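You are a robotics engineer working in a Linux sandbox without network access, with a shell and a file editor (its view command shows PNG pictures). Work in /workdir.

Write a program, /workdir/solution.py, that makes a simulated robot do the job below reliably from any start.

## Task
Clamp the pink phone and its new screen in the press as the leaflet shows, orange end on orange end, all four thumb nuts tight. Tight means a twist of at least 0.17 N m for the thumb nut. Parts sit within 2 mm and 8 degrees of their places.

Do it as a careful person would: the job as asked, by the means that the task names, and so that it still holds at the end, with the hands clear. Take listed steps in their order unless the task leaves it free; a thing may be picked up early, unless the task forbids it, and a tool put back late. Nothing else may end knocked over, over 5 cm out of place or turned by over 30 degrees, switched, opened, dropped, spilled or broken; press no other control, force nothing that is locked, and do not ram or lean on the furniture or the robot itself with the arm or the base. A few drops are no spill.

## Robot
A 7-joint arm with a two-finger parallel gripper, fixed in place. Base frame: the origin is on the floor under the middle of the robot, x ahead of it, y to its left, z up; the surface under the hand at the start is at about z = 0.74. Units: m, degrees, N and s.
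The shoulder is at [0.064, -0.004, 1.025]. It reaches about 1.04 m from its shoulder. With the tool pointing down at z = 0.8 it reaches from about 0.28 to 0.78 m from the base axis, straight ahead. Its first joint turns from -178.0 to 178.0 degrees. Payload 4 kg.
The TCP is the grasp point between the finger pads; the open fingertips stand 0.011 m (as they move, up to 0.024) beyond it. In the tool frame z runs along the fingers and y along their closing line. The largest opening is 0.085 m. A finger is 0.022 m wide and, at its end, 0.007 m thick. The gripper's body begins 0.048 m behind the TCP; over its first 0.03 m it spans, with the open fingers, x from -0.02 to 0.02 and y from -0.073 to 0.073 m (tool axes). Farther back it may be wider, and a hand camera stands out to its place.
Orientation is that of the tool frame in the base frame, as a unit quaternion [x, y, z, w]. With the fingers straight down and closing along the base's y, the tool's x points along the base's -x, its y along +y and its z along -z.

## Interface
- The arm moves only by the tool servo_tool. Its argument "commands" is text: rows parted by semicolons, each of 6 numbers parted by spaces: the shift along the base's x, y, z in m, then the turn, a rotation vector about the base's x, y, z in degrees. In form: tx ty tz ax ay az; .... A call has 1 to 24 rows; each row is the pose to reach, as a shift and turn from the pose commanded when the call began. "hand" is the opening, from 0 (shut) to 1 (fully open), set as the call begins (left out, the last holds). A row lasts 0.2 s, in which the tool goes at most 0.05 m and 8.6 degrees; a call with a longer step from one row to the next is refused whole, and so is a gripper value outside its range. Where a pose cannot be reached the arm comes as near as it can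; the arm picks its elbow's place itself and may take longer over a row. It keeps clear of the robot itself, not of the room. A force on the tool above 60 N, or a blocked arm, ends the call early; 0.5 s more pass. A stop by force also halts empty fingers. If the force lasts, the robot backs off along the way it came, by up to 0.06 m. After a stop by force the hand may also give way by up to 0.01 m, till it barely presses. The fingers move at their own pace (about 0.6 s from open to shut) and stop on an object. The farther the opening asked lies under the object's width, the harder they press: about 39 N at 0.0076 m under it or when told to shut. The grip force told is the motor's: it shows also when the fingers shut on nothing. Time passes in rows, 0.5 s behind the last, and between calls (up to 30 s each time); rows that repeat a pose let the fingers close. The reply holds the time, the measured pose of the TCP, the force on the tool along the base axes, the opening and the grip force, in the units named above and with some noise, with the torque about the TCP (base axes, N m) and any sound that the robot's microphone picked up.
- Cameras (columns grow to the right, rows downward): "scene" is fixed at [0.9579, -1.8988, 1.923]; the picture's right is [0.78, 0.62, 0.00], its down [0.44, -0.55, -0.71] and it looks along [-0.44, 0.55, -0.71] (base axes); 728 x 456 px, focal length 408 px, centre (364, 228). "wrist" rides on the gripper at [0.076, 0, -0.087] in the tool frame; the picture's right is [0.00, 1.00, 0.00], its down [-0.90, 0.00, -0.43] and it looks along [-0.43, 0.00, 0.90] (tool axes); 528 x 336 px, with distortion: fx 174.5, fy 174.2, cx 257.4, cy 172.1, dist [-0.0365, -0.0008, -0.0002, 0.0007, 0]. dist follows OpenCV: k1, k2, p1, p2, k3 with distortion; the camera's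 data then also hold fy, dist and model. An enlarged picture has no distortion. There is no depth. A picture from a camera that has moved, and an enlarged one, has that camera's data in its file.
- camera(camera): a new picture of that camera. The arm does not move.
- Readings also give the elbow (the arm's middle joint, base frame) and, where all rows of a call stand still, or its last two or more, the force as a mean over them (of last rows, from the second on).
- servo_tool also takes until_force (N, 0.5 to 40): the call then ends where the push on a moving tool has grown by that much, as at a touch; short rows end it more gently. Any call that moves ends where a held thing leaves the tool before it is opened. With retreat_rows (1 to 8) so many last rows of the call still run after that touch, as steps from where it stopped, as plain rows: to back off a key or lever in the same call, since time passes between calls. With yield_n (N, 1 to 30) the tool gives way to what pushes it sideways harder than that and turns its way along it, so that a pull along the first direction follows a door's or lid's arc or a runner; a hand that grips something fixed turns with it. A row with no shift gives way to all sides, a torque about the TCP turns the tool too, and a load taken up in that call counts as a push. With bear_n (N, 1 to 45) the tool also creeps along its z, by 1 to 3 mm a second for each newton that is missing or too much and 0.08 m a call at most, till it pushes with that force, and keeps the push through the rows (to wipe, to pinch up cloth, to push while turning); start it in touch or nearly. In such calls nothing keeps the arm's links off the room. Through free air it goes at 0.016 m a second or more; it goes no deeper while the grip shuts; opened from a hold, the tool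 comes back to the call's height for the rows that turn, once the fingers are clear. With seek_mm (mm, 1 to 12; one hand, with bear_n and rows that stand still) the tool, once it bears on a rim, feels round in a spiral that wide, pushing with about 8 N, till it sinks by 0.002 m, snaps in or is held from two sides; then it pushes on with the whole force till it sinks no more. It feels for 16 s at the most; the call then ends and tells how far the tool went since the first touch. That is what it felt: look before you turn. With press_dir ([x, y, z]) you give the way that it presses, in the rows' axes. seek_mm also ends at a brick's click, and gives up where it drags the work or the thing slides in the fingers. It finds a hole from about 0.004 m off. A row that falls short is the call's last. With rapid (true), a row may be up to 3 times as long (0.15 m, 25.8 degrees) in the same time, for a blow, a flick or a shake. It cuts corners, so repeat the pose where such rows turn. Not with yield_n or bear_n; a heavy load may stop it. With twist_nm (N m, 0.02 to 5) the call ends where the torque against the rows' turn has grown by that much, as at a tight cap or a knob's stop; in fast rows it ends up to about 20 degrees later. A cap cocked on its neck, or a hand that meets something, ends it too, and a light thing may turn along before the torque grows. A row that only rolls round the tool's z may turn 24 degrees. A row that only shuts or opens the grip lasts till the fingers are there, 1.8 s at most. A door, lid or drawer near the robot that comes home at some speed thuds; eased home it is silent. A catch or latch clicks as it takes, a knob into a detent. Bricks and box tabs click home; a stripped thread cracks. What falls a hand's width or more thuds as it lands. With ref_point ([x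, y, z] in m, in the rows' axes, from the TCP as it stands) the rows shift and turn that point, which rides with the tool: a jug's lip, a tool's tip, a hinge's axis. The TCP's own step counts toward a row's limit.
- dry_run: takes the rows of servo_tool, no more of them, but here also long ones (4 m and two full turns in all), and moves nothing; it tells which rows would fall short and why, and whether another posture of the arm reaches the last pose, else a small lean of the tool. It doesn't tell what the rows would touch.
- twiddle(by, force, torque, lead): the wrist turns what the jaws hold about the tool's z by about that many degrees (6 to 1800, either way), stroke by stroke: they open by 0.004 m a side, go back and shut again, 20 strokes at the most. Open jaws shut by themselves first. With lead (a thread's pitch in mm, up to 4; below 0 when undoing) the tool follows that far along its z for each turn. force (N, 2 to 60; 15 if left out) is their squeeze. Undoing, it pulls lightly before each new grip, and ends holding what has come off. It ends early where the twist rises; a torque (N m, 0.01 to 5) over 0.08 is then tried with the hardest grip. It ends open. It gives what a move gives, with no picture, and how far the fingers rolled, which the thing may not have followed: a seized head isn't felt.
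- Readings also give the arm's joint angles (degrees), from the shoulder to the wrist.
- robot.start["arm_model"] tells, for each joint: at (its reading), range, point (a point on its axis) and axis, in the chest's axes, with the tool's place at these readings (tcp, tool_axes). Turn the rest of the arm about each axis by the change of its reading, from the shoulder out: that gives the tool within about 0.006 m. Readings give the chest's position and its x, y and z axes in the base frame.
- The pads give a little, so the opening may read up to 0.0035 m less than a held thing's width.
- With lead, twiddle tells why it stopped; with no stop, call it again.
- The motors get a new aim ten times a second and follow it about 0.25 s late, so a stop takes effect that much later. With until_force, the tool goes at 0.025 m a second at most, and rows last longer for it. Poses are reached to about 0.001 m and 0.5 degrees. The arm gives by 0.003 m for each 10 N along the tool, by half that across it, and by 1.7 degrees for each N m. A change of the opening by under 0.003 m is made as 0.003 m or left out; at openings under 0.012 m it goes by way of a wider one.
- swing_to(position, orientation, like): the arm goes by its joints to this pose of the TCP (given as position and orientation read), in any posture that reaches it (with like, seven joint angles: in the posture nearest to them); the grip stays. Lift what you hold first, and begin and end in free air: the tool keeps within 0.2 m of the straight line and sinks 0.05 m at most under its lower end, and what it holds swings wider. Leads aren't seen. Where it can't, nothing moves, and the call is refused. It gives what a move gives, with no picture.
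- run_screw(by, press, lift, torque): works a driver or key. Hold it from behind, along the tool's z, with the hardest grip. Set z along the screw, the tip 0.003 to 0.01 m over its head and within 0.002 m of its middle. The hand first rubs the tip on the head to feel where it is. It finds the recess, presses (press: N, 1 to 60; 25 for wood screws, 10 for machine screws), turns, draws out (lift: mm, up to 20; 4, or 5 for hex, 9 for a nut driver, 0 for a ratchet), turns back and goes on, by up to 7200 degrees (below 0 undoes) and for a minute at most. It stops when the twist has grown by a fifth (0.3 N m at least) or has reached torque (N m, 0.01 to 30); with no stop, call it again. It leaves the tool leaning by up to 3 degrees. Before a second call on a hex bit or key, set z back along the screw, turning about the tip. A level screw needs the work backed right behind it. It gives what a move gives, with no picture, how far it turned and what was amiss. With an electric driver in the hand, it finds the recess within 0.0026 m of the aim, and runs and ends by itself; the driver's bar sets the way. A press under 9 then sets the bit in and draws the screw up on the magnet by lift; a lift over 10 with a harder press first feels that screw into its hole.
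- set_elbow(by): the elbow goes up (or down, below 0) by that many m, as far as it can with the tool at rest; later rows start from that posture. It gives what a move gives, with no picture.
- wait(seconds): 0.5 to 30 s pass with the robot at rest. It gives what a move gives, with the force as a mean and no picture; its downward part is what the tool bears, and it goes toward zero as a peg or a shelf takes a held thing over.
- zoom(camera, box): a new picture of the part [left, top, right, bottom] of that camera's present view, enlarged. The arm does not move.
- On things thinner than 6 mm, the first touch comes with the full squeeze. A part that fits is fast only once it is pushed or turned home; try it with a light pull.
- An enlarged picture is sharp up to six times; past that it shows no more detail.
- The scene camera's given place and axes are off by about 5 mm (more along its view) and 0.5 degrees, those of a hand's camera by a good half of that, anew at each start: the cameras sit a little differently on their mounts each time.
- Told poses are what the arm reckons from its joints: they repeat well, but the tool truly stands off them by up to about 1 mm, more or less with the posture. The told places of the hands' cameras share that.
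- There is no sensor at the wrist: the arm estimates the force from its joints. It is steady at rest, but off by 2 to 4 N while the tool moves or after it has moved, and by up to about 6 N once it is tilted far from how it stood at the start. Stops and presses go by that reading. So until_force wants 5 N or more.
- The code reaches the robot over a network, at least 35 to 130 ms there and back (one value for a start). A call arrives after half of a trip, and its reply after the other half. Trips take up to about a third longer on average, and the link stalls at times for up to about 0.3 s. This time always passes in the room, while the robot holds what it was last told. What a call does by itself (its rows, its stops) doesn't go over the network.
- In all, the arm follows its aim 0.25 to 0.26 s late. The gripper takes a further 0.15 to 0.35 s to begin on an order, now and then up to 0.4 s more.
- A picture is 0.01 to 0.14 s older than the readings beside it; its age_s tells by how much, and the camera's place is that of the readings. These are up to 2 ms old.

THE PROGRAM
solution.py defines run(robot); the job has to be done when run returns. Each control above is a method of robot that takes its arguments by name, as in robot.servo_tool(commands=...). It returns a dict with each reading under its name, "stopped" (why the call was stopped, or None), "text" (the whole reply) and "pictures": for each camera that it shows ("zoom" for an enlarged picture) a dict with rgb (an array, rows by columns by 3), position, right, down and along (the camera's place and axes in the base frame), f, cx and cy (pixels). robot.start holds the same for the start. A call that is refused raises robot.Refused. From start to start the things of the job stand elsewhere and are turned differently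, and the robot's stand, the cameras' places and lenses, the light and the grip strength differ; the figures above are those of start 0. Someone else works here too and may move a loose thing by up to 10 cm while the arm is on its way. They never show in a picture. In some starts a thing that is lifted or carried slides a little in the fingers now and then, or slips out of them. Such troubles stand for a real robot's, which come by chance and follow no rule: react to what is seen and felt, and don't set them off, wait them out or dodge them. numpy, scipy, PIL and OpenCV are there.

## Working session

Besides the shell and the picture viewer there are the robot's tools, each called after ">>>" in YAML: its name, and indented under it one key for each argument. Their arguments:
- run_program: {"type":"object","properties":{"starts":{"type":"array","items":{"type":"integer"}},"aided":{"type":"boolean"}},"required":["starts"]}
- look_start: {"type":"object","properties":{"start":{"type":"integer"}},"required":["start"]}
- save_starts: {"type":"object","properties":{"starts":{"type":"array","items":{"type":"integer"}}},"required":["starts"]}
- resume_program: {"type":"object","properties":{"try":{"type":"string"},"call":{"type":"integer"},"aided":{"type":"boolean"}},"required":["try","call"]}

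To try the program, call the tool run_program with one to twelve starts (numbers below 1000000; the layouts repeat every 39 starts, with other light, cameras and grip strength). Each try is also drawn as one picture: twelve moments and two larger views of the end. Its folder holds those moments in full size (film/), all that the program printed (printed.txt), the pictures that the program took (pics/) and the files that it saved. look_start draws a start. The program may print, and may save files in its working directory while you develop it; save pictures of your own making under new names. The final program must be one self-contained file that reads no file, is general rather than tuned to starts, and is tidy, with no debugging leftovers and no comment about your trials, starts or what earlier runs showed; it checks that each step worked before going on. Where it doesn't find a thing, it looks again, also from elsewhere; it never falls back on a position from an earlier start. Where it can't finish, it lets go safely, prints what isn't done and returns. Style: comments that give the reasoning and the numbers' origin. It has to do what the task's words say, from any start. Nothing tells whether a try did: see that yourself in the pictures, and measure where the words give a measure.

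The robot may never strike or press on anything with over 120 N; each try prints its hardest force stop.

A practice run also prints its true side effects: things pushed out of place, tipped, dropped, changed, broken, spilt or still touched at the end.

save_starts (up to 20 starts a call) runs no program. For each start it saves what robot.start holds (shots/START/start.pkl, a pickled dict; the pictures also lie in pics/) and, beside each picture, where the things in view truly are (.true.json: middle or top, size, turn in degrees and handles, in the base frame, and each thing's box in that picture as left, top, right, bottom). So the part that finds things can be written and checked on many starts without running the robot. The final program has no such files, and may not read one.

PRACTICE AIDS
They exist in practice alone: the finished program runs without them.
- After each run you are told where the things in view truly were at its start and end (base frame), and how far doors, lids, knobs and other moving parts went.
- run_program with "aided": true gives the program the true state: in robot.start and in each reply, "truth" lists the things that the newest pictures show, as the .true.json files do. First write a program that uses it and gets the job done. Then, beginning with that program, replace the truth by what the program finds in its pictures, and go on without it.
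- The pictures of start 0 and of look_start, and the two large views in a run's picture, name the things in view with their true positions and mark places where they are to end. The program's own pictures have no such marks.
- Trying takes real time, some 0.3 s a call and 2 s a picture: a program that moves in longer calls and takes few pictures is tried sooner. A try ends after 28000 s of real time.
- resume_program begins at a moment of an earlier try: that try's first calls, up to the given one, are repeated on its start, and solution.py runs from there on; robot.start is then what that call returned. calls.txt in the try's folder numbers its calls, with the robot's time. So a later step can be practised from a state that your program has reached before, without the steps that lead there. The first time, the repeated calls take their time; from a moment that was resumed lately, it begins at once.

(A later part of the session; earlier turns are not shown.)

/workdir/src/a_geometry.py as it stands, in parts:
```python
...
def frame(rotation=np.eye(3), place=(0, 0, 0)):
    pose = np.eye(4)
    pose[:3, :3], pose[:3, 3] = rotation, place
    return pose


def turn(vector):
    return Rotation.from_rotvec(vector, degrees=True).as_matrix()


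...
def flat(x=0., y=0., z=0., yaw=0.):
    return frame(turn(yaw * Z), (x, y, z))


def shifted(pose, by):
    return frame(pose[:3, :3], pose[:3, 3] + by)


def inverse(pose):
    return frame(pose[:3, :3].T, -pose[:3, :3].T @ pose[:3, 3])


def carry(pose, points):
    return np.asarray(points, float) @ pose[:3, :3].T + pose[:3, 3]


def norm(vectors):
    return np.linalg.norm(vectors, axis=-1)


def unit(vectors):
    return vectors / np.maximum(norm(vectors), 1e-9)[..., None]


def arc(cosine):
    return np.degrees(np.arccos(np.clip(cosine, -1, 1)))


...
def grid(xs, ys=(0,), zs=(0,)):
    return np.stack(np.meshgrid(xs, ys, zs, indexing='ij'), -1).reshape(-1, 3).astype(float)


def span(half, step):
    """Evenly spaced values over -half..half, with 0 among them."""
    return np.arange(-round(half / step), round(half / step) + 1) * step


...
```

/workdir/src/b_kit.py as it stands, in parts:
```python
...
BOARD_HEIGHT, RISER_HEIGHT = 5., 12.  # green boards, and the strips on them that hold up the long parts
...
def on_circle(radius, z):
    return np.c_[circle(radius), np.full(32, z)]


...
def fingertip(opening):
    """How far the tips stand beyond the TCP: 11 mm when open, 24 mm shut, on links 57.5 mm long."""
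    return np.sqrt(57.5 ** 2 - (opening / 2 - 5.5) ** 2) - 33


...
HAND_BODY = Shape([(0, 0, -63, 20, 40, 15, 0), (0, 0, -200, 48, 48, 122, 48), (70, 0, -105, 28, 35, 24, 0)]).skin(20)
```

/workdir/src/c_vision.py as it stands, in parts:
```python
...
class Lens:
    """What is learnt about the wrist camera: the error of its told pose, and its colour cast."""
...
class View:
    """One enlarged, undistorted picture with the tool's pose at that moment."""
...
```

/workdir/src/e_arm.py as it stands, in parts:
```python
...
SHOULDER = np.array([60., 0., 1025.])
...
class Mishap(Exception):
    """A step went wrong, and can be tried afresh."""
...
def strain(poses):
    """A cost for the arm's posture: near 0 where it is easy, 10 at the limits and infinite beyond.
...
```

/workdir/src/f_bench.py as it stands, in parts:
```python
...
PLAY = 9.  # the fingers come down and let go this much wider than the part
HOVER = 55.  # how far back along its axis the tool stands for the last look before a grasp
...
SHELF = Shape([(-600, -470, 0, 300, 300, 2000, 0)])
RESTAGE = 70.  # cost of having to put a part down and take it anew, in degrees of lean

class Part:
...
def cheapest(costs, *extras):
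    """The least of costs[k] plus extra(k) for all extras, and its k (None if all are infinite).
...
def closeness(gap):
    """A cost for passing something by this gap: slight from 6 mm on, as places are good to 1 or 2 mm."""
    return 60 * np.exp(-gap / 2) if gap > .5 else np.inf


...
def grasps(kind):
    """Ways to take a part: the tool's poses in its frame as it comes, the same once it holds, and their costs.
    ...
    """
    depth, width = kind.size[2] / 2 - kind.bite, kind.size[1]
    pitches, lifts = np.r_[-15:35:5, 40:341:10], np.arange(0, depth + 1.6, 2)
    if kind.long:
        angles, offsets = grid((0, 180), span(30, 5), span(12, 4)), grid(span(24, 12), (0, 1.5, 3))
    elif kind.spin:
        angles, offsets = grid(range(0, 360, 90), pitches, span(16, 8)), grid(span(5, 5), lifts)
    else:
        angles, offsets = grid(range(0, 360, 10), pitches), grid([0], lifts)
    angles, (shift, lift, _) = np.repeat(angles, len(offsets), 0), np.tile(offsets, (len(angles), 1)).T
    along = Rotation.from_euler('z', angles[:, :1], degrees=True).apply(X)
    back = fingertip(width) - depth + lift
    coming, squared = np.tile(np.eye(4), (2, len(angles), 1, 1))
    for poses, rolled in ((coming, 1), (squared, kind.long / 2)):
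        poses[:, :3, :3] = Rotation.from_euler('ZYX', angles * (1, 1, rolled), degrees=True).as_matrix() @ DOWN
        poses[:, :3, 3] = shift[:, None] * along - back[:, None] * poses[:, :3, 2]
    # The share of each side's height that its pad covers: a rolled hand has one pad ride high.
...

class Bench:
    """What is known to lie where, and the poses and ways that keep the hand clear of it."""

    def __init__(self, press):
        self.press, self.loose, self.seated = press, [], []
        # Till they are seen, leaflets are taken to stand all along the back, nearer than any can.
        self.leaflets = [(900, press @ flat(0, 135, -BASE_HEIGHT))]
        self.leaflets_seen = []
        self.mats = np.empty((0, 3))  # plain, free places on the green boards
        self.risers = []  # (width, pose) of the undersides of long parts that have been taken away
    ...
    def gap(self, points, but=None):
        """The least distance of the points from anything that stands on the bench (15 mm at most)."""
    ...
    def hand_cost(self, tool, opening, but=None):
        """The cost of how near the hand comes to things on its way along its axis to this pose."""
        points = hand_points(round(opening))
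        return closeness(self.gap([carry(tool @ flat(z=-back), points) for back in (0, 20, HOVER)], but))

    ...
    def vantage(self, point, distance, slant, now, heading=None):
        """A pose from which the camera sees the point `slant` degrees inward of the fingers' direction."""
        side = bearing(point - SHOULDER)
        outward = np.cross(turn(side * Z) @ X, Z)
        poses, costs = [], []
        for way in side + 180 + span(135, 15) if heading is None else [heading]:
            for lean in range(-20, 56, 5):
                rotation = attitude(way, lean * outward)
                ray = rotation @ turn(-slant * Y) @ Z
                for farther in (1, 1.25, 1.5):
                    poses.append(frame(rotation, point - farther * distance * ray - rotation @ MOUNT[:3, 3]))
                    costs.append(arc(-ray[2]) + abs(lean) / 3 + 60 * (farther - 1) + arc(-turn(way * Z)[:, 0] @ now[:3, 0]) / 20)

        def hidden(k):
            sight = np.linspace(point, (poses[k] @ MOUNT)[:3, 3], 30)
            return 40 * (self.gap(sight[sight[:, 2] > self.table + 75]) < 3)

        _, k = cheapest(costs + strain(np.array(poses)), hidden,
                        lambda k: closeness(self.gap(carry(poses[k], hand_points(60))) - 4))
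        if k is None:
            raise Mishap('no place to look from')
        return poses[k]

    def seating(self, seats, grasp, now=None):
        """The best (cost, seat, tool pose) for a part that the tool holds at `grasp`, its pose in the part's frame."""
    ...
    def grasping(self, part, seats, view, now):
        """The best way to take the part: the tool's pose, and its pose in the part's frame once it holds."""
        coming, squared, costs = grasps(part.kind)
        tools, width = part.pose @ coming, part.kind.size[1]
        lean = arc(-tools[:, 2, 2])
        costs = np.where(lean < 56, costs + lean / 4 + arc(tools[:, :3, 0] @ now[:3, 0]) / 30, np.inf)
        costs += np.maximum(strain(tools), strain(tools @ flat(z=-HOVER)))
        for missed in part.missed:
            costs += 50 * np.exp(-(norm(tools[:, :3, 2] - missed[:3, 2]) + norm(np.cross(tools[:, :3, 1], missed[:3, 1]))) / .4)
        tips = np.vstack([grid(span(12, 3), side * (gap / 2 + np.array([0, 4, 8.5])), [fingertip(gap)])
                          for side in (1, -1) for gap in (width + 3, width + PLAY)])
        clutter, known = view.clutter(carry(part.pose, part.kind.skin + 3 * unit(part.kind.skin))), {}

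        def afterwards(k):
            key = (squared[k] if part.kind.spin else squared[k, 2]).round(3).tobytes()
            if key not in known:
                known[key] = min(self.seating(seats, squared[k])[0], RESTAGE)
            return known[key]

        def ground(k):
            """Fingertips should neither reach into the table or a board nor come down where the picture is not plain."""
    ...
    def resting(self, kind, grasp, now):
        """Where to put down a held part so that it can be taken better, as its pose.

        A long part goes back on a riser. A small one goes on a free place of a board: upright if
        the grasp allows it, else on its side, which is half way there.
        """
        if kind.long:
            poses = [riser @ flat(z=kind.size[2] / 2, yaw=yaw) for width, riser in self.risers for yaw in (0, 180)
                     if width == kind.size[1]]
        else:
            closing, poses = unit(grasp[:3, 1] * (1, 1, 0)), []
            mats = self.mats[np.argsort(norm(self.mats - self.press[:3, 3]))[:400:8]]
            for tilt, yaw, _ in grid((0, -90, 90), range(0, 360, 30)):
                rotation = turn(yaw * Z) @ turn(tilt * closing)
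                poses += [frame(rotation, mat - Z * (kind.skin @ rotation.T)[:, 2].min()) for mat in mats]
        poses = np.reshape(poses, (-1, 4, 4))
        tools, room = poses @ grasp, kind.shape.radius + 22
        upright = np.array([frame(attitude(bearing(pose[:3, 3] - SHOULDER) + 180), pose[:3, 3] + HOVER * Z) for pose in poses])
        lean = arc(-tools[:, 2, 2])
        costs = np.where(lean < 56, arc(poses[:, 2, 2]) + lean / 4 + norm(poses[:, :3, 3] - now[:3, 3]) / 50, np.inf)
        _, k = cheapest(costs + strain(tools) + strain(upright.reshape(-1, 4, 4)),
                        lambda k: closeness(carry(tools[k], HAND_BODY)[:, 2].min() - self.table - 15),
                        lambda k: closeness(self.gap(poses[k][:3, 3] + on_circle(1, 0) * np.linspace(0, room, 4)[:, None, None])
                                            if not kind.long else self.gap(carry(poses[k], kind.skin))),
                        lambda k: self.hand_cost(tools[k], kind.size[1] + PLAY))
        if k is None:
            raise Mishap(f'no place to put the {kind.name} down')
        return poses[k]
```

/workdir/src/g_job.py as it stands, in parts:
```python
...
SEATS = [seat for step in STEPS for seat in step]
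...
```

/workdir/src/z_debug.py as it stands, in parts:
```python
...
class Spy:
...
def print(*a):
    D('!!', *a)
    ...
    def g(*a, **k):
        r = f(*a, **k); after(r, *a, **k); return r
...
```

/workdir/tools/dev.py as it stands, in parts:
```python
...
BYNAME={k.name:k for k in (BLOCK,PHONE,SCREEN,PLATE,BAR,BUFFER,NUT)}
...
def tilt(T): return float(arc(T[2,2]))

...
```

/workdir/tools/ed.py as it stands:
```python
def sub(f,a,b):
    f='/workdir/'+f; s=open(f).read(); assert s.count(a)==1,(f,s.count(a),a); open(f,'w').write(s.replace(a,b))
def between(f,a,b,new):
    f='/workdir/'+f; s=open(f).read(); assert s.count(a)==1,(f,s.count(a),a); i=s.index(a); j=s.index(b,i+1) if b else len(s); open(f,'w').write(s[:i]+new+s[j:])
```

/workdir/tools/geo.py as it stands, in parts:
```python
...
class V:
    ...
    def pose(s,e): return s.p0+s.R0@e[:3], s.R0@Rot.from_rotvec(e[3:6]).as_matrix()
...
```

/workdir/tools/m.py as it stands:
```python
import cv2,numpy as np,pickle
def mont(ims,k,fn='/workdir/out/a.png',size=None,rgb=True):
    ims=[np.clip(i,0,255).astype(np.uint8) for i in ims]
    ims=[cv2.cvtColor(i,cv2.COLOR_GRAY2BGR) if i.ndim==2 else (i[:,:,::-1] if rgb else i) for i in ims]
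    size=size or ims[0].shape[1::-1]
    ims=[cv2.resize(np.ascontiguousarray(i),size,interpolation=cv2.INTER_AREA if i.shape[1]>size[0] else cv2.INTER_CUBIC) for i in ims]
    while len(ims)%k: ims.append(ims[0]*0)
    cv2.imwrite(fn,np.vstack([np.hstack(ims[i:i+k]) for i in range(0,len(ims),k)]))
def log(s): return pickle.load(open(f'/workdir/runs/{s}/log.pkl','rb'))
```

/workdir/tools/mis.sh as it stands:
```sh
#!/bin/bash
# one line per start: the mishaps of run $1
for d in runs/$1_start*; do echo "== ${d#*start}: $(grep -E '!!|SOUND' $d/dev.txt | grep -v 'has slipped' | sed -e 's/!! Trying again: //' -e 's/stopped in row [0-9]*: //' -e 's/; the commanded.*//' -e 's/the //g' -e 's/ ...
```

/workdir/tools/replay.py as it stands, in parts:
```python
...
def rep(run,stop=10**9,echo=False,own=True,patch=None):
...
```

```bash
cd /workdir && tools/mis.sh 021 | cut -c1-900; sed -n '/^\[9[0-9]\]/,$p' runs/021_start12/dev.txt | cut -c1-200 | head -50
```

```text
== 11: [71] DROP block [152] DROP screen [161] screen is hemmed in [166] screen is hemmed in [173] screen is hemmed in [180] screen is hemmed in [185] screen is hemmed in [197] screen restaged [244] DROP bar [311] bar gone [361] bar gone [410] arm fell short [414] arm fell short [418] arm fell short [422] arm fell short [426] arm fell short [430] arm fell short [434] arm fell short [438] arm fell short [442] arm fell short [446] arm fell short [446] !! Not done: bar, buffer, buffer, buff [449] arm fell short [452] arm fell short [455] arm fell short 
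== 12: [105] held thing left tool [122] block restaged [134] block restaged [146] block restaged [158] block restaged [170] block restaged [182] block restaged [194] block restaged [206] block restaged [218] block restaged [230] block restaged [242] block restaged [242] !! Not done: block, phone, screen, pla 
== 13: [89] DROP block [155] DROP screen [173] screen restaged [219] DROP bar [266] DROP buffer [345] DROP nut [352] nut gone [358] nut gone [364] nut gone [379] nut restaged [391] nut restaged [403] nut restaged [415] nut restaged [427] nut restaged [439] nut restaged [451] nut restaged [463] nut restaged [463] !! Not done: nut, thumb nut, thumb nut 
== 14: [87] DROP block [169] DROP plate [184] plate dragged [198] plate dragged [246] DROP bar [293] DROP buffer [309] buffer restaged [321] buffer restaged [333] buffer restaged [347] buffer restaged [359] buffer restaged [374] buffer restaged [386] buffer restaged [398] buffer restaged [410] buffer restaged [427] buffer restaged [439] buffer restaged [439] !! Not done: buffer, buffer, buffer, n 
== 15: [70] DROP block [86] block restaged [98] block restaged [115] block restaged [127] block restaged [146] block restaged [158] block restaged [170] block restaged [182] block restaged [196] block restaged [213] block restaged [225] block restaged [225] !! Not done: block, corner block, corn 
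== 17: [71] DROP block [172] DROP plate [181] plate is hemmed in [184] plate gone [192] plate is out of reach [197] plate is hemmed in [202] plate is hemmed in [207] plate is hemmed in [212] plate is hemmed in [217] plate is hemmed in [222] plate is hemmed in [227] plate is hemmed in [232] plate is hemmed in [232] !! Not done: plate, bar, clamp bar, bu 
== 4: [53] DROP block [171] DROP plate [202] DROP bar [249] DROP buffer [265] buffer dragged [364] nut restaged [395] DROP nut [402] nut gone [408] nut gone [424] nut dragged [439] nut restaged 
== 7: [88] DROP block [169] held thing left tool [218] DROP bar [253] DROP buffer [271] missed buffer [281] missed buffer [348] missed buffer [360] buffer dragged [381] buffer restaged [396] buffer restaged [408] buffer restaged [420] buffer restaged [432] buffer restaged [446] buffer restaged [460] buffer restaged [474] buffer restaged [486] buffer restaged [500] buffer restaged [500] !! Not done: buffer, nut, thumb nut, t 
[90]  press [-0.14 -0.19 -0.08] -0.09 0.69
[92]  set_in True [-0.23 -0.01  0.6 ] [ 0.14 -0.02  0.07] F [0.2, -1.8, 3.8]
[96]  SITS corner block True 0.89 [-0.17 -0.26  0.66] err [-0.   0.3  0. ] tilt 0/0
[99]  locate corner block 1 0.89 raw z 1.53 tilt 3.51 err [-0.6  0.7  1. ] tilt 0/0
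[101]  locate corner block 2 0.91 raw z 0.16 tilt 0.12 err [-0.6  0.7  1. ] tilt 0/0
[104]  took corner block lean 0 pitch 0 [ 0.67  0.   18.49] 22.70 19.20 [ 40  40  -4 109   5  31  -6]
[105]   stopped servo_tool stopped in row 6: the held thing left the tool; the commanded pose is now the measured one
[105] !! Trying again: stopped in row 6: the held thing left the tool; the commanded pose is now the measured one.
[105] !! The corner block has slipped out.
[109] stock [(block,80,-32,-172)] mats 691 leaf [[-241, 164, 179, 164], [476, 158, 614, 161]]
[112]  locate corner block 1 0.83 raw z 0.00 tilt 89.31 err [-0.6  0.3  2.9] tilt 89/90
[115]  locate corner block 2 0.77 raw z 0.00 tilt 91.50 err [-0.3  0.6  0.7] tilt 92/90
[118]  took corner block lean 31 pitch 60 [-0.68  0.   19.1 ] 22.70 19.00 [ 63  40   4 138 -43 -28  -1]
[122] !! Trying again: the corner block has to be taken anew.
[125]  locate corner block 1 0.96 raw z 0.00 tilt 89.04 err [0.1 0.1 2.9] tilt 89/90
[127]  locate corner block 2 0.84 raw z 0.00 tilt 90.52 err [0.3 0.2 2.2] tilt 91/90
[130]  took corner block lean 30 pitch 60 [-0.    0.   18.82] 22.70 20.10 [  8  41 -11 127   2 -17  14]
[134] !! Trying again: the corner block has to be taken anew.
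[137]  locate corner block 1 0.96 raw z 0.00 tilt 89.30 err [-0.   0.6  2.3] tilt 89/90
[139]  locate corner block 2 0.72 raw z 0.00 tilt 90.18 err [0.2 0.4 1.8] tilt 90/90
[142]  took corner block lean 30 pitch 60 [-0.59  0.   18.06] 22.70 19.30 [  7  41 -12 128   0 -17  16]
[146] !! Trying again: the corner block has to be taken anew.
[149]  locate corner block 1 0.97 raw z 0.00 tilt 89.14 err [-0.5  0.2  2.6] tilt 89/90
[151]  locate corner block 2 0.81 raw z 0.00 tilt 90.80 err [-0.3  0.3  2.5] tilt 91/90
[154]  took corner block lean 31 pitch 60 [-0.13  0.   18.39] 22.70 19.30 [  5  41 -15 128  -2 -18  20]
[158] !! Trying again: the corner block has to be taken anew.
[161]  locate corner block 1 0.95 raw z 0.00 tilt 89.03 err [0.  0.3 2.5] tilt 89/90
[163]  locate corner block 2 0.85 raw z 0.00 tilt 90.40 err [0.2 0.4 1.9] tilt 90/90
[166]  took corner block lean 30 pitch 60 [-0.29  0.   18.83] 22.70 19.20 [  5  41 -15 128  -6 -17  22]
[170] !! Trying again: the corner block has to be taken anew.
[173]  locate corner block 1 0.96 raw z 0.00 tilt 88.96 err [-0.3  0.2  2.5] tilt 89/90
[175]  locate corner block 2 0.83 raw z 0.00 tilt 90.41 err [-0.1  0.2  2.1] tilt 90/90
[178]  took corner block lean 31 pitch 60 [ 0.45  0.   18.5 ] 22.70 19.60 [  4  42 -16 128  -8 -18  25]
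[182] !! Trying again: the corner block has to be taken anew.
[185]  locate corner block 1 0.96 raw z 0.00 tilt 89.25 err [ 0.  -0.5  2.5] tilt 89/90
[187]  locate corner block 2 0.75 raw z 0.00 tilt 90.90 err [ 0.3 -0.4  3.3] tilt 91/90
[190]  took corner block lean 31 pitch 60 [ 0.3   0.   18.53] 22.70 19.10 [  3  42 -18 128 -11 -19  28]
[194] !! Trying again: the corner block has to be taken anew.
[197]  locate corner block 1 0.97 raw z 0.00 tilt 89.28 err [-0.8  0.3  2.4] tilt 89/90
[199]  locate corner block 2 0.81 raw z 0.00 tilt 90.56 err [-0.6  0.3  2.4] tilt 91/90
[202]  took corner block lean 31 pitch 60 [-0.58  0.   18.92] 22.70 18.80 [  3  42 -18 128  -9 -18  26]
[206] !! Trying again: the corner block has to be taken anew.
[209]  locate corner block 1 0.95 raw z 0.00 tilt 89.29 err [-0.4  0.2  2.5] tilt 89/90
[211]  locate corner block 2 0.83 raw z 0.00 tilt 89.77 err [-0.4  0.2  1.6] tilt 90/90
[214]  took corner block lean 30 pitch 60 [ 0.49  0.   18.37] 22.70 19.10 [  3  42 -18 127  -9 -17  27]
[218] !! Trying again: the corner block has to be taken anew.
[221]  locate corner block 1 0.97 raw z 0.00 tilt 89.24 err [-0.2  0.   2.6] tilt 89/90
[223]  locate corner block 2 0.78 raw z 0.00 tilt 90.97 err [0.1 0.  2.9] tilt 91/90
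[226]  took corner block lean 31 pitch 60 [ 0.35  0.   18.98] 22.70 19.60 [  2  42 -18 128  -9 -19  27]
[230] !! Trying again: the corner block has to be taken anew.
```

```bash
cd /workdir && cat tools/dev.py tools/t_plan.py; nproc; free -g | head -2; df -h /workdir | tail -1
```

```text
import sys,glob,pickle,time
sys.path.insert(0,'/workdir/tools')
from m import *
for f in sorted(glob.glob('/workdir/src/[a-y]_*.py')): exec(compile(open(f).read(),f,'exec'),globals())
BYNAME={k.name:k for k in (BLOCK,PHONE,SCREEN,PLATE,BAR,BUFFER,NUT)}
np.set_printoptions(precision=2,suppress=True,linewidth=200)
STARTS=['011_start%d'%s for s in (8,2,6,9,10,14,16,18,26,28,33,36)]
def V(l,lens):
    T=l['pose'].copy() if 'pose' in l else frame(Rotation.from_quat(l['q']).as_matrix(),l['p'])
    T[:3,3]*=1000
    v=View(l['pic'],T,l['w']*1000,lens); v.raw=l['pic']['rgb']; return v
def draw(v,items,sc=1,mask=True):
    im=cv2.resize(getattr(v,'raw',v.rgb).astype(np.uint8),None,fx=sc,fy=sc,interpolation=cv2.INTER_CUBIC).copy()
    if mask:
        cs=cv2.findContours(cv2.resize(v.free,im.shape[1::-1],interpolation=cv2.INTER_NEAREST),cv2.RETR_LIST,cv2.CHAIN_APPROX_NONE)[0]
        cv2.drawContours(im,cs,-1,(0,255,255),1)
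    for it in items:
        P=carry(it[1],v.edges(it[0],it[1],it[2] if len(it)>2 else ())[0])
        for u in v.project(P):
            cv2.circle(im,tuple((((u+.5)*sc-.5)*16).astype(int).tolist()),14,(255,0,255),-1,cv2.LINE_AA,4)
    return im
def label(im,t,y=18):
    cv2.putText(im,t,(4,y),0,.55,(0,0,0),3,cv2.LINE_AA); cv2.putText(im,t,(4,y),0,.55,(255,255,0),1,cv2.LINE_AA); return im
KINDS={'corner block':BLOCK,'thumb nut':NUT,'spring buffer':BUFFER,'clamp bar':BAR,'open pink phone':PHONE,'new glass screen':SCREEN,'pressure plate':PLATE}
def setup(s):
    L=log(s); lens=Lens(); e,press=pickle.load(open('/workdir/out/cal.pkl','rb'))[s]; lens.error=e
    v=V(L[0],lens); c=np.median(v.read(v.rgb,carry(press,grid(span(90,6),(-75,-55,55,75)))),0); lens.white=(c/c.mean()).astype(np.float32)
    return L,lens,press
def tilt(T): return float(arc(T[2,2]))

def H(pat='*'): return [r for f in sorted(glob.glob(f'/workdir/out/h_{pat}.pkl')) for r in pickle.load(open(f,'rb'))]
def HV(r):
    lens=Lens(); lens.error,lens.white=r['lens']; out=[]
    for w in r['views']:
        v=View(w['pic'],w['tool'],w['w'],lens); v.raw=w['pic']['rgb']; out.append(v)
    return out
def built(r): return [(PRESS,r['press'])]+[(BYNAME[n].shape,r['press']@p) for n,p in r['seated']]
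"""offline: can every part of every layout (as far as the start pictures list them) be taken?"""
import json; exec(open('/workdir/tools/dev.py').read())
def things(s):
    out={}
    for c in ('scene','wrist'):
        for t in json.load(open(f'/workdir/shots/{s}/pics/000_{c}.true.json'))['things']: out[(t['name'],tuple(t['centre']))]=t
    return list(out.values())
class FV:
    def __init__(s,boards): s.b=boards
    def clutter(s,k): return 'clutter'
    def colour(s,n): return n
    def read(s,im,P):
        v=np.zeros(P.shape[:-1])
        if im=='green':
            for h,T in s.b: v=np.maximum(v,(abs(carry(inverse(T),P)[...,:2])<h).all(-1))
        return v
def layout(s):
    T=things(s); P=lambda t:flat(*np.multiply(t['centre'],1000),t['yaw'])
    pr=[t for t in T if t['name']=='screen press base']
    if not pr: return None
    press=P(pr[0]); press[2,3]=754; b=Bench(press); b.leaflets=[]
    for t in T:
        if 'leaflet' in t['name']:
            f=P(t); f[2,3]=740; b.leaflets.append((500*t['size'][0],f@flat(0,-96.5)))
    b.loose=[Part(KINDS[t['name']],P(t)) for t in T if t['name'] in KINDS]
    for p,t in zip(b.loose,[t for t in T if t['name'] in KINDS]): p.tilt=t['tilt']
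    return b,FV([(np.multiply(t['size'][:2],500),P(t)) for t in T if 'board' in t['name'] and 'parts' in t['name']])
if __name__=='__main__':
  for s in map(int,sys.argv[1:]) if sys.argv[1:] else range(39):
    r=layout(s)
    if r is None: print(s,'no press'); continue
    b,v=r; o=[]
    for p in b.loose:
        rad=norm((p.place-SHOULDER)[:2])
        if rad<700 and rad>300 and b.gap(p.place+on_circle(30,5),p)>14: continue
        seats=[q for q in SEATS if q.kind is p.kind]; b.seated=SEATS[:SEATS.index(seats[0])]
        try:
            tool,g=b.grasping(p,seats,v,frame(attitude(225)))
            e=Rotation.from_matrix(inverse(p.pose)[:3,:3]@tool[:3,:3]@DOWN).as_euler('ZYX',degrees=True)
            if arc(-tool[2,2])>1 or rad>700: o.append('%s r%.0f p%.0f r%.0f tip%.0f%s'%(p.kind.name[-5:],rad,e[1],e[2],(tool@flat(z=fingertip(p.kind.size[1])))[2,3]-p.place[2],' R' if b.seating(seats,g)[1] is None else ''))
        except Mishap: o.append('%s r%.0f NONE'%(p.kind.name[-5:],rad))
    print(s,len(b.loose),'|'.join(o))
2
               total        used        free      shared  buff/cache   available
Mem:               3           0           3           0           0           3
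/dev/vda        252G  4.7G   77G   6% /
```

```bash
cd /workdir && python3 - <<'E'
exec(open('tools/ed.py').read())
# shifts for round parts too, and a cost that counts the put-downs still needed
sub('src/f_bench.py',"angles, offsets = grid(range(0, 360, 10), pitches), grid([0], lifts)","angles, offsets = grid(range(0, 360, 10), pitches), grid(span(4, 4), lifts)")
E
cat > tools/t_side.py <<'E'
"""offline: the grasp and put-down chain for a part from a logged state, with the current src"""
exec(open('/workdir/tools/dev.py').read()); exec(open('/workdir/tools/replay.py').read())
def state(run,stop):
    box={}
    def patch(g):
        f=g['Bench'].grasping
        def h(b,part,seats,view,now): box.update(b=copy(b),part=copy(part),seats=seats,view=view,now=now,g=g,loose=list(b.loose),seated=list(b.seated),me=part); return f(b,part,seats,view,now)
        g['Bench'].grasping=h
    rep(run,stop,patch=patch); o=box['b']; g=box['g']
    K=lambda k:BYNAME[k.name]; S=lambda s:SEATS[g['SEATS'].index(s)]
    v=box['view']
    d=dict(press=o.press,leaflets=o.leaflets,mats=o.mats,risers=o.risers,loose=[(p.kind.name,p.pose) for p in box['loose'] if p is not box['me']],seated=[g['SEATS'].index(s) for s in box['seated']],
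      part=(box['part'].kind.name,box['part'].pose),seats=[g['SEATS'].index(s) for s in box['seats']],now=box['now'],view={k:x for k,x in v.__dict__.items() if k not in('lens','known')},lens=(v.lens.error,v.lens.white))
    return d
def load(run,stop):
    import os; f=f'/workdir/out/s_{run}_{stop}.pkl'
    if not os.path.exists(f): pickle.dump(state(run,stop),open(f,'wb'))
    d=pickle.load(open(f,'rb')); b=Bench(d['press']); b.leaflets,b.mats,b.risers=d['leaflets'],d['mats'],d['risers']
    part=Part(BYNAME[d['part'][0]],d['part'][1],tumbled=True); b.loose=[Part(BYNAME[n],p) for n,p in d['loose']]+[part]; b.seated=[SEATS[i] for i in d['seated']]
    v=View.__new__(View); v.__dict__.update(d['view']); v.known={}; v.lens=Lens(); v.lens.error,v.lens.white=d['lens']
    return b,part,[SEATS[i] for i in d['seats']],v,d['now']
class Green:
    def clutter(s,k): return 0
    def colour(s,n): return 1
    def read(s,im,P): return np.full(P.shape[:-1],float(im))
def chain(b,part,seats,v,now):
    o=[]
    for _ in range(5):
        t=time.time(); tool,g=b.grasping(part,seats,v,now)
        if tool is None: o.append('NONE'); break
        o.append('tilt%.0f>lean%.0f,p%.0f(%.1fs)'%(tilt(part.pose),arc(-tool[2,2]),arc(-g[2,2]),time.time()-t)); b.loose.remove(part)
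        if b.seating(seats,g)[1] is not None: o.append('seat'); break
        try: part=Part(part.kind,b.resting(part.kind,g,tool)); b.loose.append(part); v=Green(); now=part.pose@g
        except Mishap as e: o.append(str(e)); break
    return ' '.join(o)
CASES=[('021_start12',117),('021_start12',129),('021_start13',376),('021_start13',387),('021_start14',305),('021_start14',317),('021_start15',82),('021_start15',94),('021_start7',392),('021_start7',269),('021_start4',260)]
if __name__=='__main__':
    for c in CASES:
        a=load(*c); print(c,a[1].kind.name,carry(inverse(a[0].press),a[1].place).round(),'r%.0f'%norm((a[1].place-SHOULDER)[:2]),chain(*a),flush=True)
E
time python3 tools/t_side.py
```

```text
('021_start12', 117) corner block [ -32. -172.   -2.] r420 tilt92>lean32,p60(0.1s) tilt90>lean30,p60(0.0s) tilt90>lean30,p60(0.0s) tilt90>lean30,p60(0.0s) tilt90>lean30,p60(0.0s)
('021_start12', 129) corner block [ 164. -134.    4.] r501 tilt91>lean31,p60(0.0s) tilt90>lean30,p60(0.0s) tilt90>lean30,p60(0.0s) tilt90>lean30,p60(0.0s) tilt90>lean30,p60(0.0s)
('021_start13', 376) thumb nut [ 46. 158.  -2.] r751 tilt90>lean10,p100(0.2s) tilt90>lean10,p80(0.0s) tilt90>lean10,p80(0.0s) tilt90>lean10,p80(0.0s) tilt90>lean10,p80(0.0s)
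('021_start13', 387) thumb nut [141.  -5.   3.] r602 tilt90>lean11,p80(0.0s) tilt90>lean10,p80(0.0s) tilt90>lean10,p80(0.0s) tilt90>lean10,p80(0.0s) tilt90>lean10,p80(0.0s)
('021_start14', 305) buffer [-116.  -32.   -6.] r517 tilt89>lean19,p70(0.2s) tilt90>lean20,p70(0.0s) tilt90>lean20,p70(0.0s) tilt90>lean20,p70(0.0s) tilt90>lean20,p70(0.0s)
('021_start14', 317) buffer [142. -26.  -1.] r547 tilt89>lean19,p70(0.1s) tilt90>lean20,p70(0.1s) tilt90>lean20,p70(0.0s) tilt90>lean20,p70(0.0s) tilt90>lean20,p70(0.0s)
('021_start15', 82) corner block [107.  55.  -2.] r604 tilt90>lean13,p100(0.8s) tilt90>lean30,p60(0.0s) tilt90>lean30,p60(0.0s) tilt90>lean30,p60(0.0s) tilt90>lean30,p60(0.0s)
('021_start15', 94) corner block [180. -63.   3.] r506 tilt90>lean20,p70(0.0s) tilt90>lean30,p60(0.0s) tilt90>lean30,p60(0.0s) tilt90>lean30,p60(0.0s) tilt90>lean30,p60(0.0s)
('021_start7', 392) buffer [182.   1.  -1.] r556 tilt90>lean11,p80(0.1s) tilt90>lean20,p70(0.1s) tilt90>lean20,p70(0.1s) tilt90>lean20,p70(0.1s) tilt90>lean20,p70(0.1s)
Still running in the background as job /tmp/bash_jobs.1000/850178f23f16 (pid 5200).
```

```bash
cd /workdir && sleep 20; cat /tmp/bash_jobs.1000/850178f23f16/stdout | tail -3; kill -- -$(cat /tmp/bash_jobs.1000/850178f23f16/pid); cat > /tmp/t.py <<'E'
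__name__='x'; exec(open('/workdir/tools/t_side.py').read())
for c in [CASES[1],CASES[3],CASES[5]]:
    b,part,seats,view,now=load(*c)
    coming,squared,costs=grasps(part.kind); tools=part.pose@coming; lean=arc(-tools[:,2,2]); pitch=arc(-squared[:,2,2]).round()
    st=np.maximum(strain(tools), strain(tools @ flat(z=-HOVER))); width=part.kind.size[1]
    tips = np.vstack([grid(span(12, 3), side * (gap / 2 + np.array([0, 4, 8.5])), [fingertip(gap)]) for side in (1, -1) for gap in (width + 3, width + PLAY)])
    clutter=view.clutter(carry(part.pose, part.kind.skin + 3 * unit(part.kind.skin)))
    print(c)
    for p in (30,40,50,60,70,80):
        ks=np.where((pitch==p)&(lean<90-p+3)&np.isfinite(costs))[0]; rows=[]
        for k in ks:
            points = carry(tools[k], tips); under = np.c_[points[:, :2], np.full(len(points), b.table + BOARD_HEIGHT)]
            depth = (b.table + BOARD_HEIGHT * view.read(view.colour('green'), under) - points[:, 2]).max()
            rows.append([costs[k],st[k],25*max(0,depth+.8),60*view.read(clutter, under).mean(),b.hand_cost(tools[k],width+PLAY,part),carry(tools[k], HAND_BODY)[:, 2].min()-b.table])
        rows=np.array(rows); print(p,len(ks),rows[rows[:,:5].sum(1).argmin()] if len(rows) else '')
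E
timeout 300 python3 /tmp/t.py
```

```text
('021_start15', 82) corner block [107.  55.  -2.] r604 tilt90>lean13,p100(0.8s) tilt90>lean30,p60(0.0s) tilt90>lean30,p60(0.0s) tilt90>lean30,p60(0.0s) tilt90>lean30,p60(0.0s)
('021_start15', 94) corner block [180. -63.   3.] r506 tilt90>lean20,p70(0.0s) tilt90>lean30,p60(0.0s) tilt90>lean30,p60(0.0s) tilt90>lean30,p60(0.0s) tilt90>lean30,p60(0.0s)
('021_start7', 392) buffer [182.   1.  -1.] r556 tilt90>lean11,p80(0.1s) tilt90>lean20,p70(0.1s) tilt90>lean20,p70(0.1s) tilt90>lean20,p70(0.1s) tilt90>lean20,p70(0.1s)
('021_start12', 129)
30 112 [108.    10.07   0.     8.33   0.03  26.12]
40 108 [120.     3.24   0.     8.33   0.03  40.91]
50 62 [102.     3.51   0.     6.67   0.03  53.59]
60 60 [60.    0.11  0.    6.11  0.03 64.91]
70 52 [70.    0.39  0.    3.89  0.03 73.07]
80 18 [80.    0.15  0.    5.    0.03 79.54]
('021_start13', 387)
30 110 [ 38.      inf 141.76   3.33    inf  20.46]
40 88 [50.     inf 33.23  3.89   inf 39.59]
50 60 [62.     inf  8.95  5.56  0.03 50.17]
60 54 [72.     inf  0.    5.56  0.03 59.61]
70 32 [82.     inf  0.    5.    0.03 75.94]
80 32 [80.    0.03  0.    4.44  0.03 78.43]
('021_start14', 317)
30 60 [ 54.      inf 171.96   8.33    inf  21.42]
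40 60 [ 66.      inf 151.69   8.33    inf  32.65]
50 48 [ 78.      inf 123.65   7.78   0.03  43.  ]
60 30 [ 60.      inf 103.02   7.22   0.03  57.22]
70 30 [70.    0.13  1.15  7.78  0.03 70.94]
80 20 [80.    0.15  0.    8.89  0.03 77.28]
```

```bash
cd /workdir && python3 - <<'E'
exec(open('tools/ed.py').read())
sub('src/f_bench.py',"""                known[key] = min(self.seating(seats, squared[k])[0], RESTAGE)
""","""                rounds = 1 + (arc(-squared[k, 2, 2]) > LEAN) + (arc(-squared[k, 2, 2]) > LEAN + 90)
                known[key] = min(self.seating(seats, squared[k])[0], rounds * RESTAGE)
""")
sub('src/f_bench.py',"costs = np.where(lean < 56, costs + lean / 4","costs = np.where(lean < LEAN, costs + lean / 4")
sub('src/f_bench.py',"""RESTAGE = 70.""","""LEAN = 56.  # the most that the tool leans: beyond it the wrist comes too near the bench
RESTAGE = 70.""")
between('src/f_bench.py',"        poses = np.reshape(poses, (-1, 4, 4))","        if k is None:\n            raise Mishap(f'no place to put","""        poses = np.reshape(poses, (-1, 4, 4))
        tools, room = poses @ grasp, kind.shape.radius + 22
        # The next grasp comes half way between the vertical and the part's axis, with the camera on either side.
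        again = np.repeat(tools[None], 2, 0)
        again[..., :3, 2] = -unit(Z + poses[:, :3, 2])
        again[..., :3, 1] = unit(tools[:, :3, 1] * (1, 1, 0)) * np.reshape((1, -1), (2, 1, 1))
        again[..., :3, 0] = np.cross(again[..., :3, 1], again[..., :3, 2])
        again[..., :3, 3] = poses[:, :3, 3] - fingertip(kind.size[1]) * again[..., :3, 2]
        ease = np.maximum(strain(again), strain(again @ flat(z=-HOVER)))
        lean = arc(-tools[:, 2, 2])
        costs = np.where(lean < LEAN, 2 * arc(poses[:, 2, 2]) + lean / 4 + norm(poses[:, :3, 3] - now[:3, 3]) / 50, np.inf)
        _, k = cheapest(costs + strain(tools) + 5 * ease.min(0),
                        lambda k: closeness(carry(tools[k], HAND_BODY)[:, 2].min() - self.table - 15),
                        lambda k: closeness(self.gap(poses[k][:3, 3] + on_circle(1, 0) * np.linspace(0, room, 4)[:, None, None])
                                            if not kind.long else self.gap(carry(poses[k], kind.skin))),
                        lambda k: self.hand_cost(tools[k], kind.size[1] + PLAY),
                        lambda k: self.hand_cost(again[ease[:, k].argmin(), k], kind.size[1] + PLAY))
""")
E
sed -i "s/,('021_start7',269),('021_start4',260)//" tools/t_side.py; time timeout 500 python3 tools/t_side.py
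```

```text
('021_start12', 117) corner block [ -32. -172.   -2.] r420 tilt92>lean42,p50(0.1s) tilt90>lean40,p50(0.1s) tilt90>lean40,p50(0.1s) tilt90>lean40,p50(0.1s) tilt90>lean40,p50(0.1s)
('021_start12', 129) corner block [ 164. -134.    4.] r501 tilt91>lean41,p50(0.1s) tilt90>lean40,p50(0.1s) tilt90>lean40,p50(0.1s) tilt90>lean40,p50(0.1s) tilt90>lean40,p50(0.1s)
('021_start13', 376) thumb nut [ 46. 158.  -2.] r751 tilt90>lean10,p100(0.3s) tilt90>lean40,p50(0.0s) tilt0>lean0,p0(0.0s) seat
('021_start13', 387) thumb nut [141.  -5.   3.] r602 tilt90>lean11,p80(0.0s) tilt90>lean50,p40(0.0s) tilt0>lean0,p0(0.0s) seat
('021_start14', 305) buffer [-116.  -32.   -6.] r517 tilt89>lean39,p50(0.3s) tilt90>lean50,p40(0.1s) tilt0>lean0,p0(0.0s) seat
('021_start14', 317) buffer [142. -26.  -1.] r547 tilt89>lean19,p70(0.1s) tilt90>lean50,p40(0.1s) tilt0>lean0,p0(0.0s) seat
('021_start15', 82) corner block [107.  55.  -2.] r604 tilt90>lean13,p100(1.2s) tilt90>lean40,p50(0.1s) tilt90>lean40,p50(0.1s) tilt90>lean40,p50(0.1s) tilt90>lean40,p50(0.1s)
('021_start15', 94) corner block [180. -63.   3.] r506 tilt90>lean40,p50(0.1s) tilt90>lean40,p50(0.1s) tilt90>lean40,p50(0.1s) tilt90>lean40,p50(0.1s) tilt90>lean40,p50(0.1s)
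('021_start7', 392) buffer [182.   1.  -1.] r556 tilt90>lean40,p50(0.1s) tilt90>lean50,p40(0.1s) tilt0>lean0,p0(0.0s) seat
real	0m5.634s
user	0m5.718s
sys	0m0.104s
```

```bash
cd /workdir && python3 - <<'E'
exec(open('tools/ed.py').read())
sub('src/f_bench.py',"""                rounds = 1 + (arc(-squared[k, 2, 2]) > LEAN) + (arc(-squared[k, 2, 2]) > LEAN + 90)
                known[key] = min(self.seating(seats, squared[k])[0], rounds * RESTAGE)
""","""                rounds = 1 + min([arc(way[2, 2]) / 90 for way in stances(part.kind, squared[k])], default=2)
                known[key] = min(self.seating(seats, squared[k])[0], rounds * RESTAGE)
""")
sub('src/f_bench.py',"""class Bench:
""",'''def stances(kind, grasp):
    """The ways in which a held part can be put down, upright or on a side, as its poses over the ground."""
    ways = [frame(turn(tilt * unit(grasp[:3, 1] * (1, 1, 0)))) for tilt in (0, -90, 90)]
    ways = [shifted(way, -Z * carry(way, kind.skin)[:, 2].min()) for way in ways]
    return [way for way in ways if arc(-(way @ grasp)[2, 2]) < LEAN and carry(way @ grasp, HAND_BODY)[:, 2].min() > 15]


class Bench:
''')
between('src/f_bench.py',"            closing, poses = unit(grasp[:3, 1] * (1, 1, 0)), []","        poses = np.reshape(poses, (-1, 4, 4))","""            mats = self.mats[np.argsort(norm(self.mats - self.press[:3, 3]))[:400:8]]
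            poses = [flat(*mat, yaw) @ way for way in stances(kind, grasp) for yaw in range(0, 360, 30) for mat in mats]
""")
sub('src/f_bench.py',"""        lean = arc(-tools[:, 2, 2])
        costs = np.where(lean < LEAN, 2 * arc(poses[:, 2, 2]) + lean / 4 + norm(poses[:, :3, 3] - now[:3, 3]) / 50, np.inf)
        _, k = cheapest(costs + strain(tools) + 5 * ease.min(0),
                        lambda k: closeness(carry(tools[k], HAND_BODY)[:, 2].min() - self.table - 15),
""","""        costs = 2 * arc(poses[:, 2, 2]) + arc(-tools[:, 2, 2]) / 4 + norm(poses[:, :3, 3] - now[:3, 3]) / 50
        _, k = cheapest(costs + strain(tools) + 5 * ease.min(0),
""")
E
time timeout 500 python3 tools/t_side.py
```

```text
('021_start12', 117) corner block [ -32. -172.   -2.] r420 tilt92>lean32,p60(0.2s) tilt90>lean50,p40(0.1s) tilt0>lean0,p0(0.0s) seat
('021_start12', 129) corner block [ 164. -134.    4.] r501 tilt91>lean31,p60(0.1s) tilt90>lean50,p40(0.1s) tilt0>lean0,p0(0.0s) seat
('021_start13', 376) thumb nut [ 46. 158.  -2.] r751 tilt90>lean10,p100(0.3s) tilt90>lean40,p50(0.0s) tilt0>lean0,p0(0.0s) seat
('021_start13', 387) thumb nut [141.  -5.   3.] r602 tilt90>lean11,p80(0.0s) tilt90>lean50,p40(0.1s) tilt0>lean0,p0(0.0s) seat
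('021_start14', 305) buffer [-116.  -32.   -6.] r517 tilt89>lean19,p70(0.3s) tilt90>lean50,p40(0.1s) tilt0>lean0,p0(0.0s) seat
('021_start14', 317) buffer [142. -26.  -1.] r547 tilt89>lean19,p70(0.1s) tilt90>lean50,p40(0.1s) tilt0>lean0,p0(0.0s) seat
('021_start15', 82) corner block [107.  55.  -2.] r604 tilt90>lean13,p100(1.2s) tilt90>lean50,p40(0.1s) tilt0>lean0,p0(0.0s) seat
('021_start15', 94) corner block [180. -63.   3.] r506 tilt90>lean20,p70(0.1s) tilt90>lean50,p40(0.1s) tilt0>lean0,p0(0.0s) seat
('021_start7', 392) buffer [182.   1.  -1.] r556 tilt90>lean50,p40(0.1s) tilt0>lean0,p0(0.0s) seat
real	0m4.592s
user	0m4.547s
sys	0m0.139s
```

```bash
cd /workdir; awk -F'[][]' '$2>=150 && $2<=200' runs/021_start11/dev.txt | cut -c1-170; echo; awk -F'[][]' '$2>=170 && $2<=200' runs/021_start17/dev.txt | cut -c1-170; ls runs/021_start17/pics | head -3; cat tools/m.py | head -30
```

```text
[152] !! Trying again: CHAOS drop screen.
[152] !! The screen has slipped out.
[156] stock [(creen,85,-25,14)] mats 573 leaf [[-212, 162, 212, 158], [477, 157, 645, 161]]
[159]  locate screen 1 0.84 raw z 0.00 tilt 13.17 err [  4.    1.3 -12.5] tilt 13/13
[161] !! Trying again: the screen is hemmed in.
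[164]  locate screen 1 0.86 raw z 0.00 tilt 14.33 err [ 0.9  1.2 -3.6] tilt 14/13
[166] !! Trying again: the screen is hemmed in.
[169]  locate screen 1 0.90 raw z 0.00 tilt 13.85 err [0.8 0.5 0. ] tilt 14/13
[171]  locate screen 2 0.69 raw z 0.00 tilt 19.00 err [0.9 0.4 2.8] tilt 19/13
[173] !! Trying again: the screen is hemmed in.
[176]  locate screen 1 0.92 raw z 0.00 tilt 13.79 err [ 0.7  0.8 -0.3] tilt 14/13
[178]  locate screen 2 0.75 raw z 0.00 tilt 17.53 err [0.9 0.6 2.1] tilt 18/13
[180] !! Trying again: the screen is hemmed in.
[183]  locate screen 1 0.92 raw z 0.00 tilt 14.05 err [ 0.7  0.5 -0.2] tilt 14/13
[185] !! Trying again: the screen is hemmed in.
[188]  locate screen 1 0.91 raw z 0.00 tilt 14.03 err [0.5 0.6 0.2] tilt 14/13
[190]  locate screen 2 0.78 raw z 0.00 tilt 16.38 err [0.9 0.4 1.8] tilt 16/13
[193]  took screen lean 8 pitch 4 [23.61 -0.   15.42] 58.10 18.40 [ 29  42 -16 100  16  32  89]
[197] !! Trying again: the screen has to be taken anew.
[200]  locate screen 1 0.95 raw z 0.28 tilt 0.84 err [0.4 0.8 1. ] tilt 0/0

[172] !! Trying again: CHAOS drop pressure plate.
[172] !! The pressure plate has slipped out.
[176] stock [(plate,88,18,16)] mats 304 leaf [[-211, 158, 211, 158], [476, 158, 612, 161]]
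[179]  locate pressure plate 1 0.71 raw z 0.00 tilt 26.28 err [  9.6  -6.4 -33.2] tilt 26/29
[181] !! Trying again: the pressure plate is hemmed in.
[184] !! Trying again: the pressure plate is not where it was.
[187] stock [(plate,97,-7,22)] mats 304 leaf [[-211, 158, 211, 158], [476, 158, 612, 161]]
[190]  locate pressure plate 1 0.90 raw z 0.00 tilt 9.14 err [ -6.9  15.8 -40. ] tilt 9/29
[192] !! Trying again: the pressure plate is out of reach.
[195]  locate pressure plate 1 0.88 raw z 0.00 tilt 26.25 err [ -3.8  11.9 -33.5] tilt 26/29
[197] !! Trying again: the pressure plate is hemmed in.
[200]  locate pressure plate 1 0.89 raw z 0.00 tilt 26.74 err [ -4.4  11.5 -33.1] tilt 27/29
000_scene.json
000_scene.png
000_wrist.json
import cv2,numpy as np,pickle
def mont(ims,k,fn='/workdir/out/a.png',size=None,rgb=True):
    ims=[np.clip(i,0,255).astype(np.uint8) for i in ims]
    ims=[cv2.cvtColor(i,cv2.COLOR_GRAY2BGR) if i.ndim==2 else (i[:,:,::-1] if rgb else i) for i in ims]
    size=size or ims[0].shape[1::-1]
    ims=[cv2.resize(np.ascontiguousarray(i),size,interpolation=cv2.INTER_AREA if i.shape[1]>size[0] else cv2.INTER_CUBIC) for i in ims]
    while len(ims)%k: ims.append(ims[0]*0)
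    cv2.imwrite(fn,np.vstack([np.hstack(ims[i:i+k]) for i in range(0,len(ims),k)]))
def log(s): return pickle.load(open(f'/workdir/runs/{s}/log.pkl','rb'))
```

```bash
cd /workdir && python3 - <<'E'
import sys; sys.path.insert(0,'tools')
from m import *
ims=[]
for s,ks in (('021_start11',(156,159,171)),('021_start17',(176,179,195)),('021_start11',(248,311,361))):
    L=log(s)
    for k in ks:
        while L[k][0]!='zoom': k-=1
        ims.append(L[k][2]['pictures']['zoom']['rgb'])
        print(s,k,[(t['name'],np.round(np.multiply(t['centre'],1000)).tolist(),t['tilt']) for t in L[k][2].get('truth',[]) if t['name'] in('pressure plate','new glass screen','clamp bar') and t['tilt']>3])
mont(ims,3,size=(480,305))
E
```

```text
021_start11 156 [('new glass screen', [425.0, 352.0, 774.0], 13)]
021_start11 159 [('new glass screen', [425.0, 352.0, 774.0], 13)]
021_start11 171 [('new glass screen', [425.0, 352.0, 774.0], 13)]
021_start17 176 [('pressure plate', [491.0, 438.0, 794.0], 29)]
021_start17 179 [('pressure plate', [491.0, 438.0, 794.0], 29)]
021_start17 195 [('pressure plate', [491.0, 438.0, 794.0], 29)]
021_start11 248 [('clamp bar', [384.0, 281.0, 771.0], 93)]
021_start11 311 [('clamp bar', [382.0, 279.0, 771.0], 93)]
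021_start11 361 [('clamp bar', [382.0, 279.0, 771.0], 93)]
```

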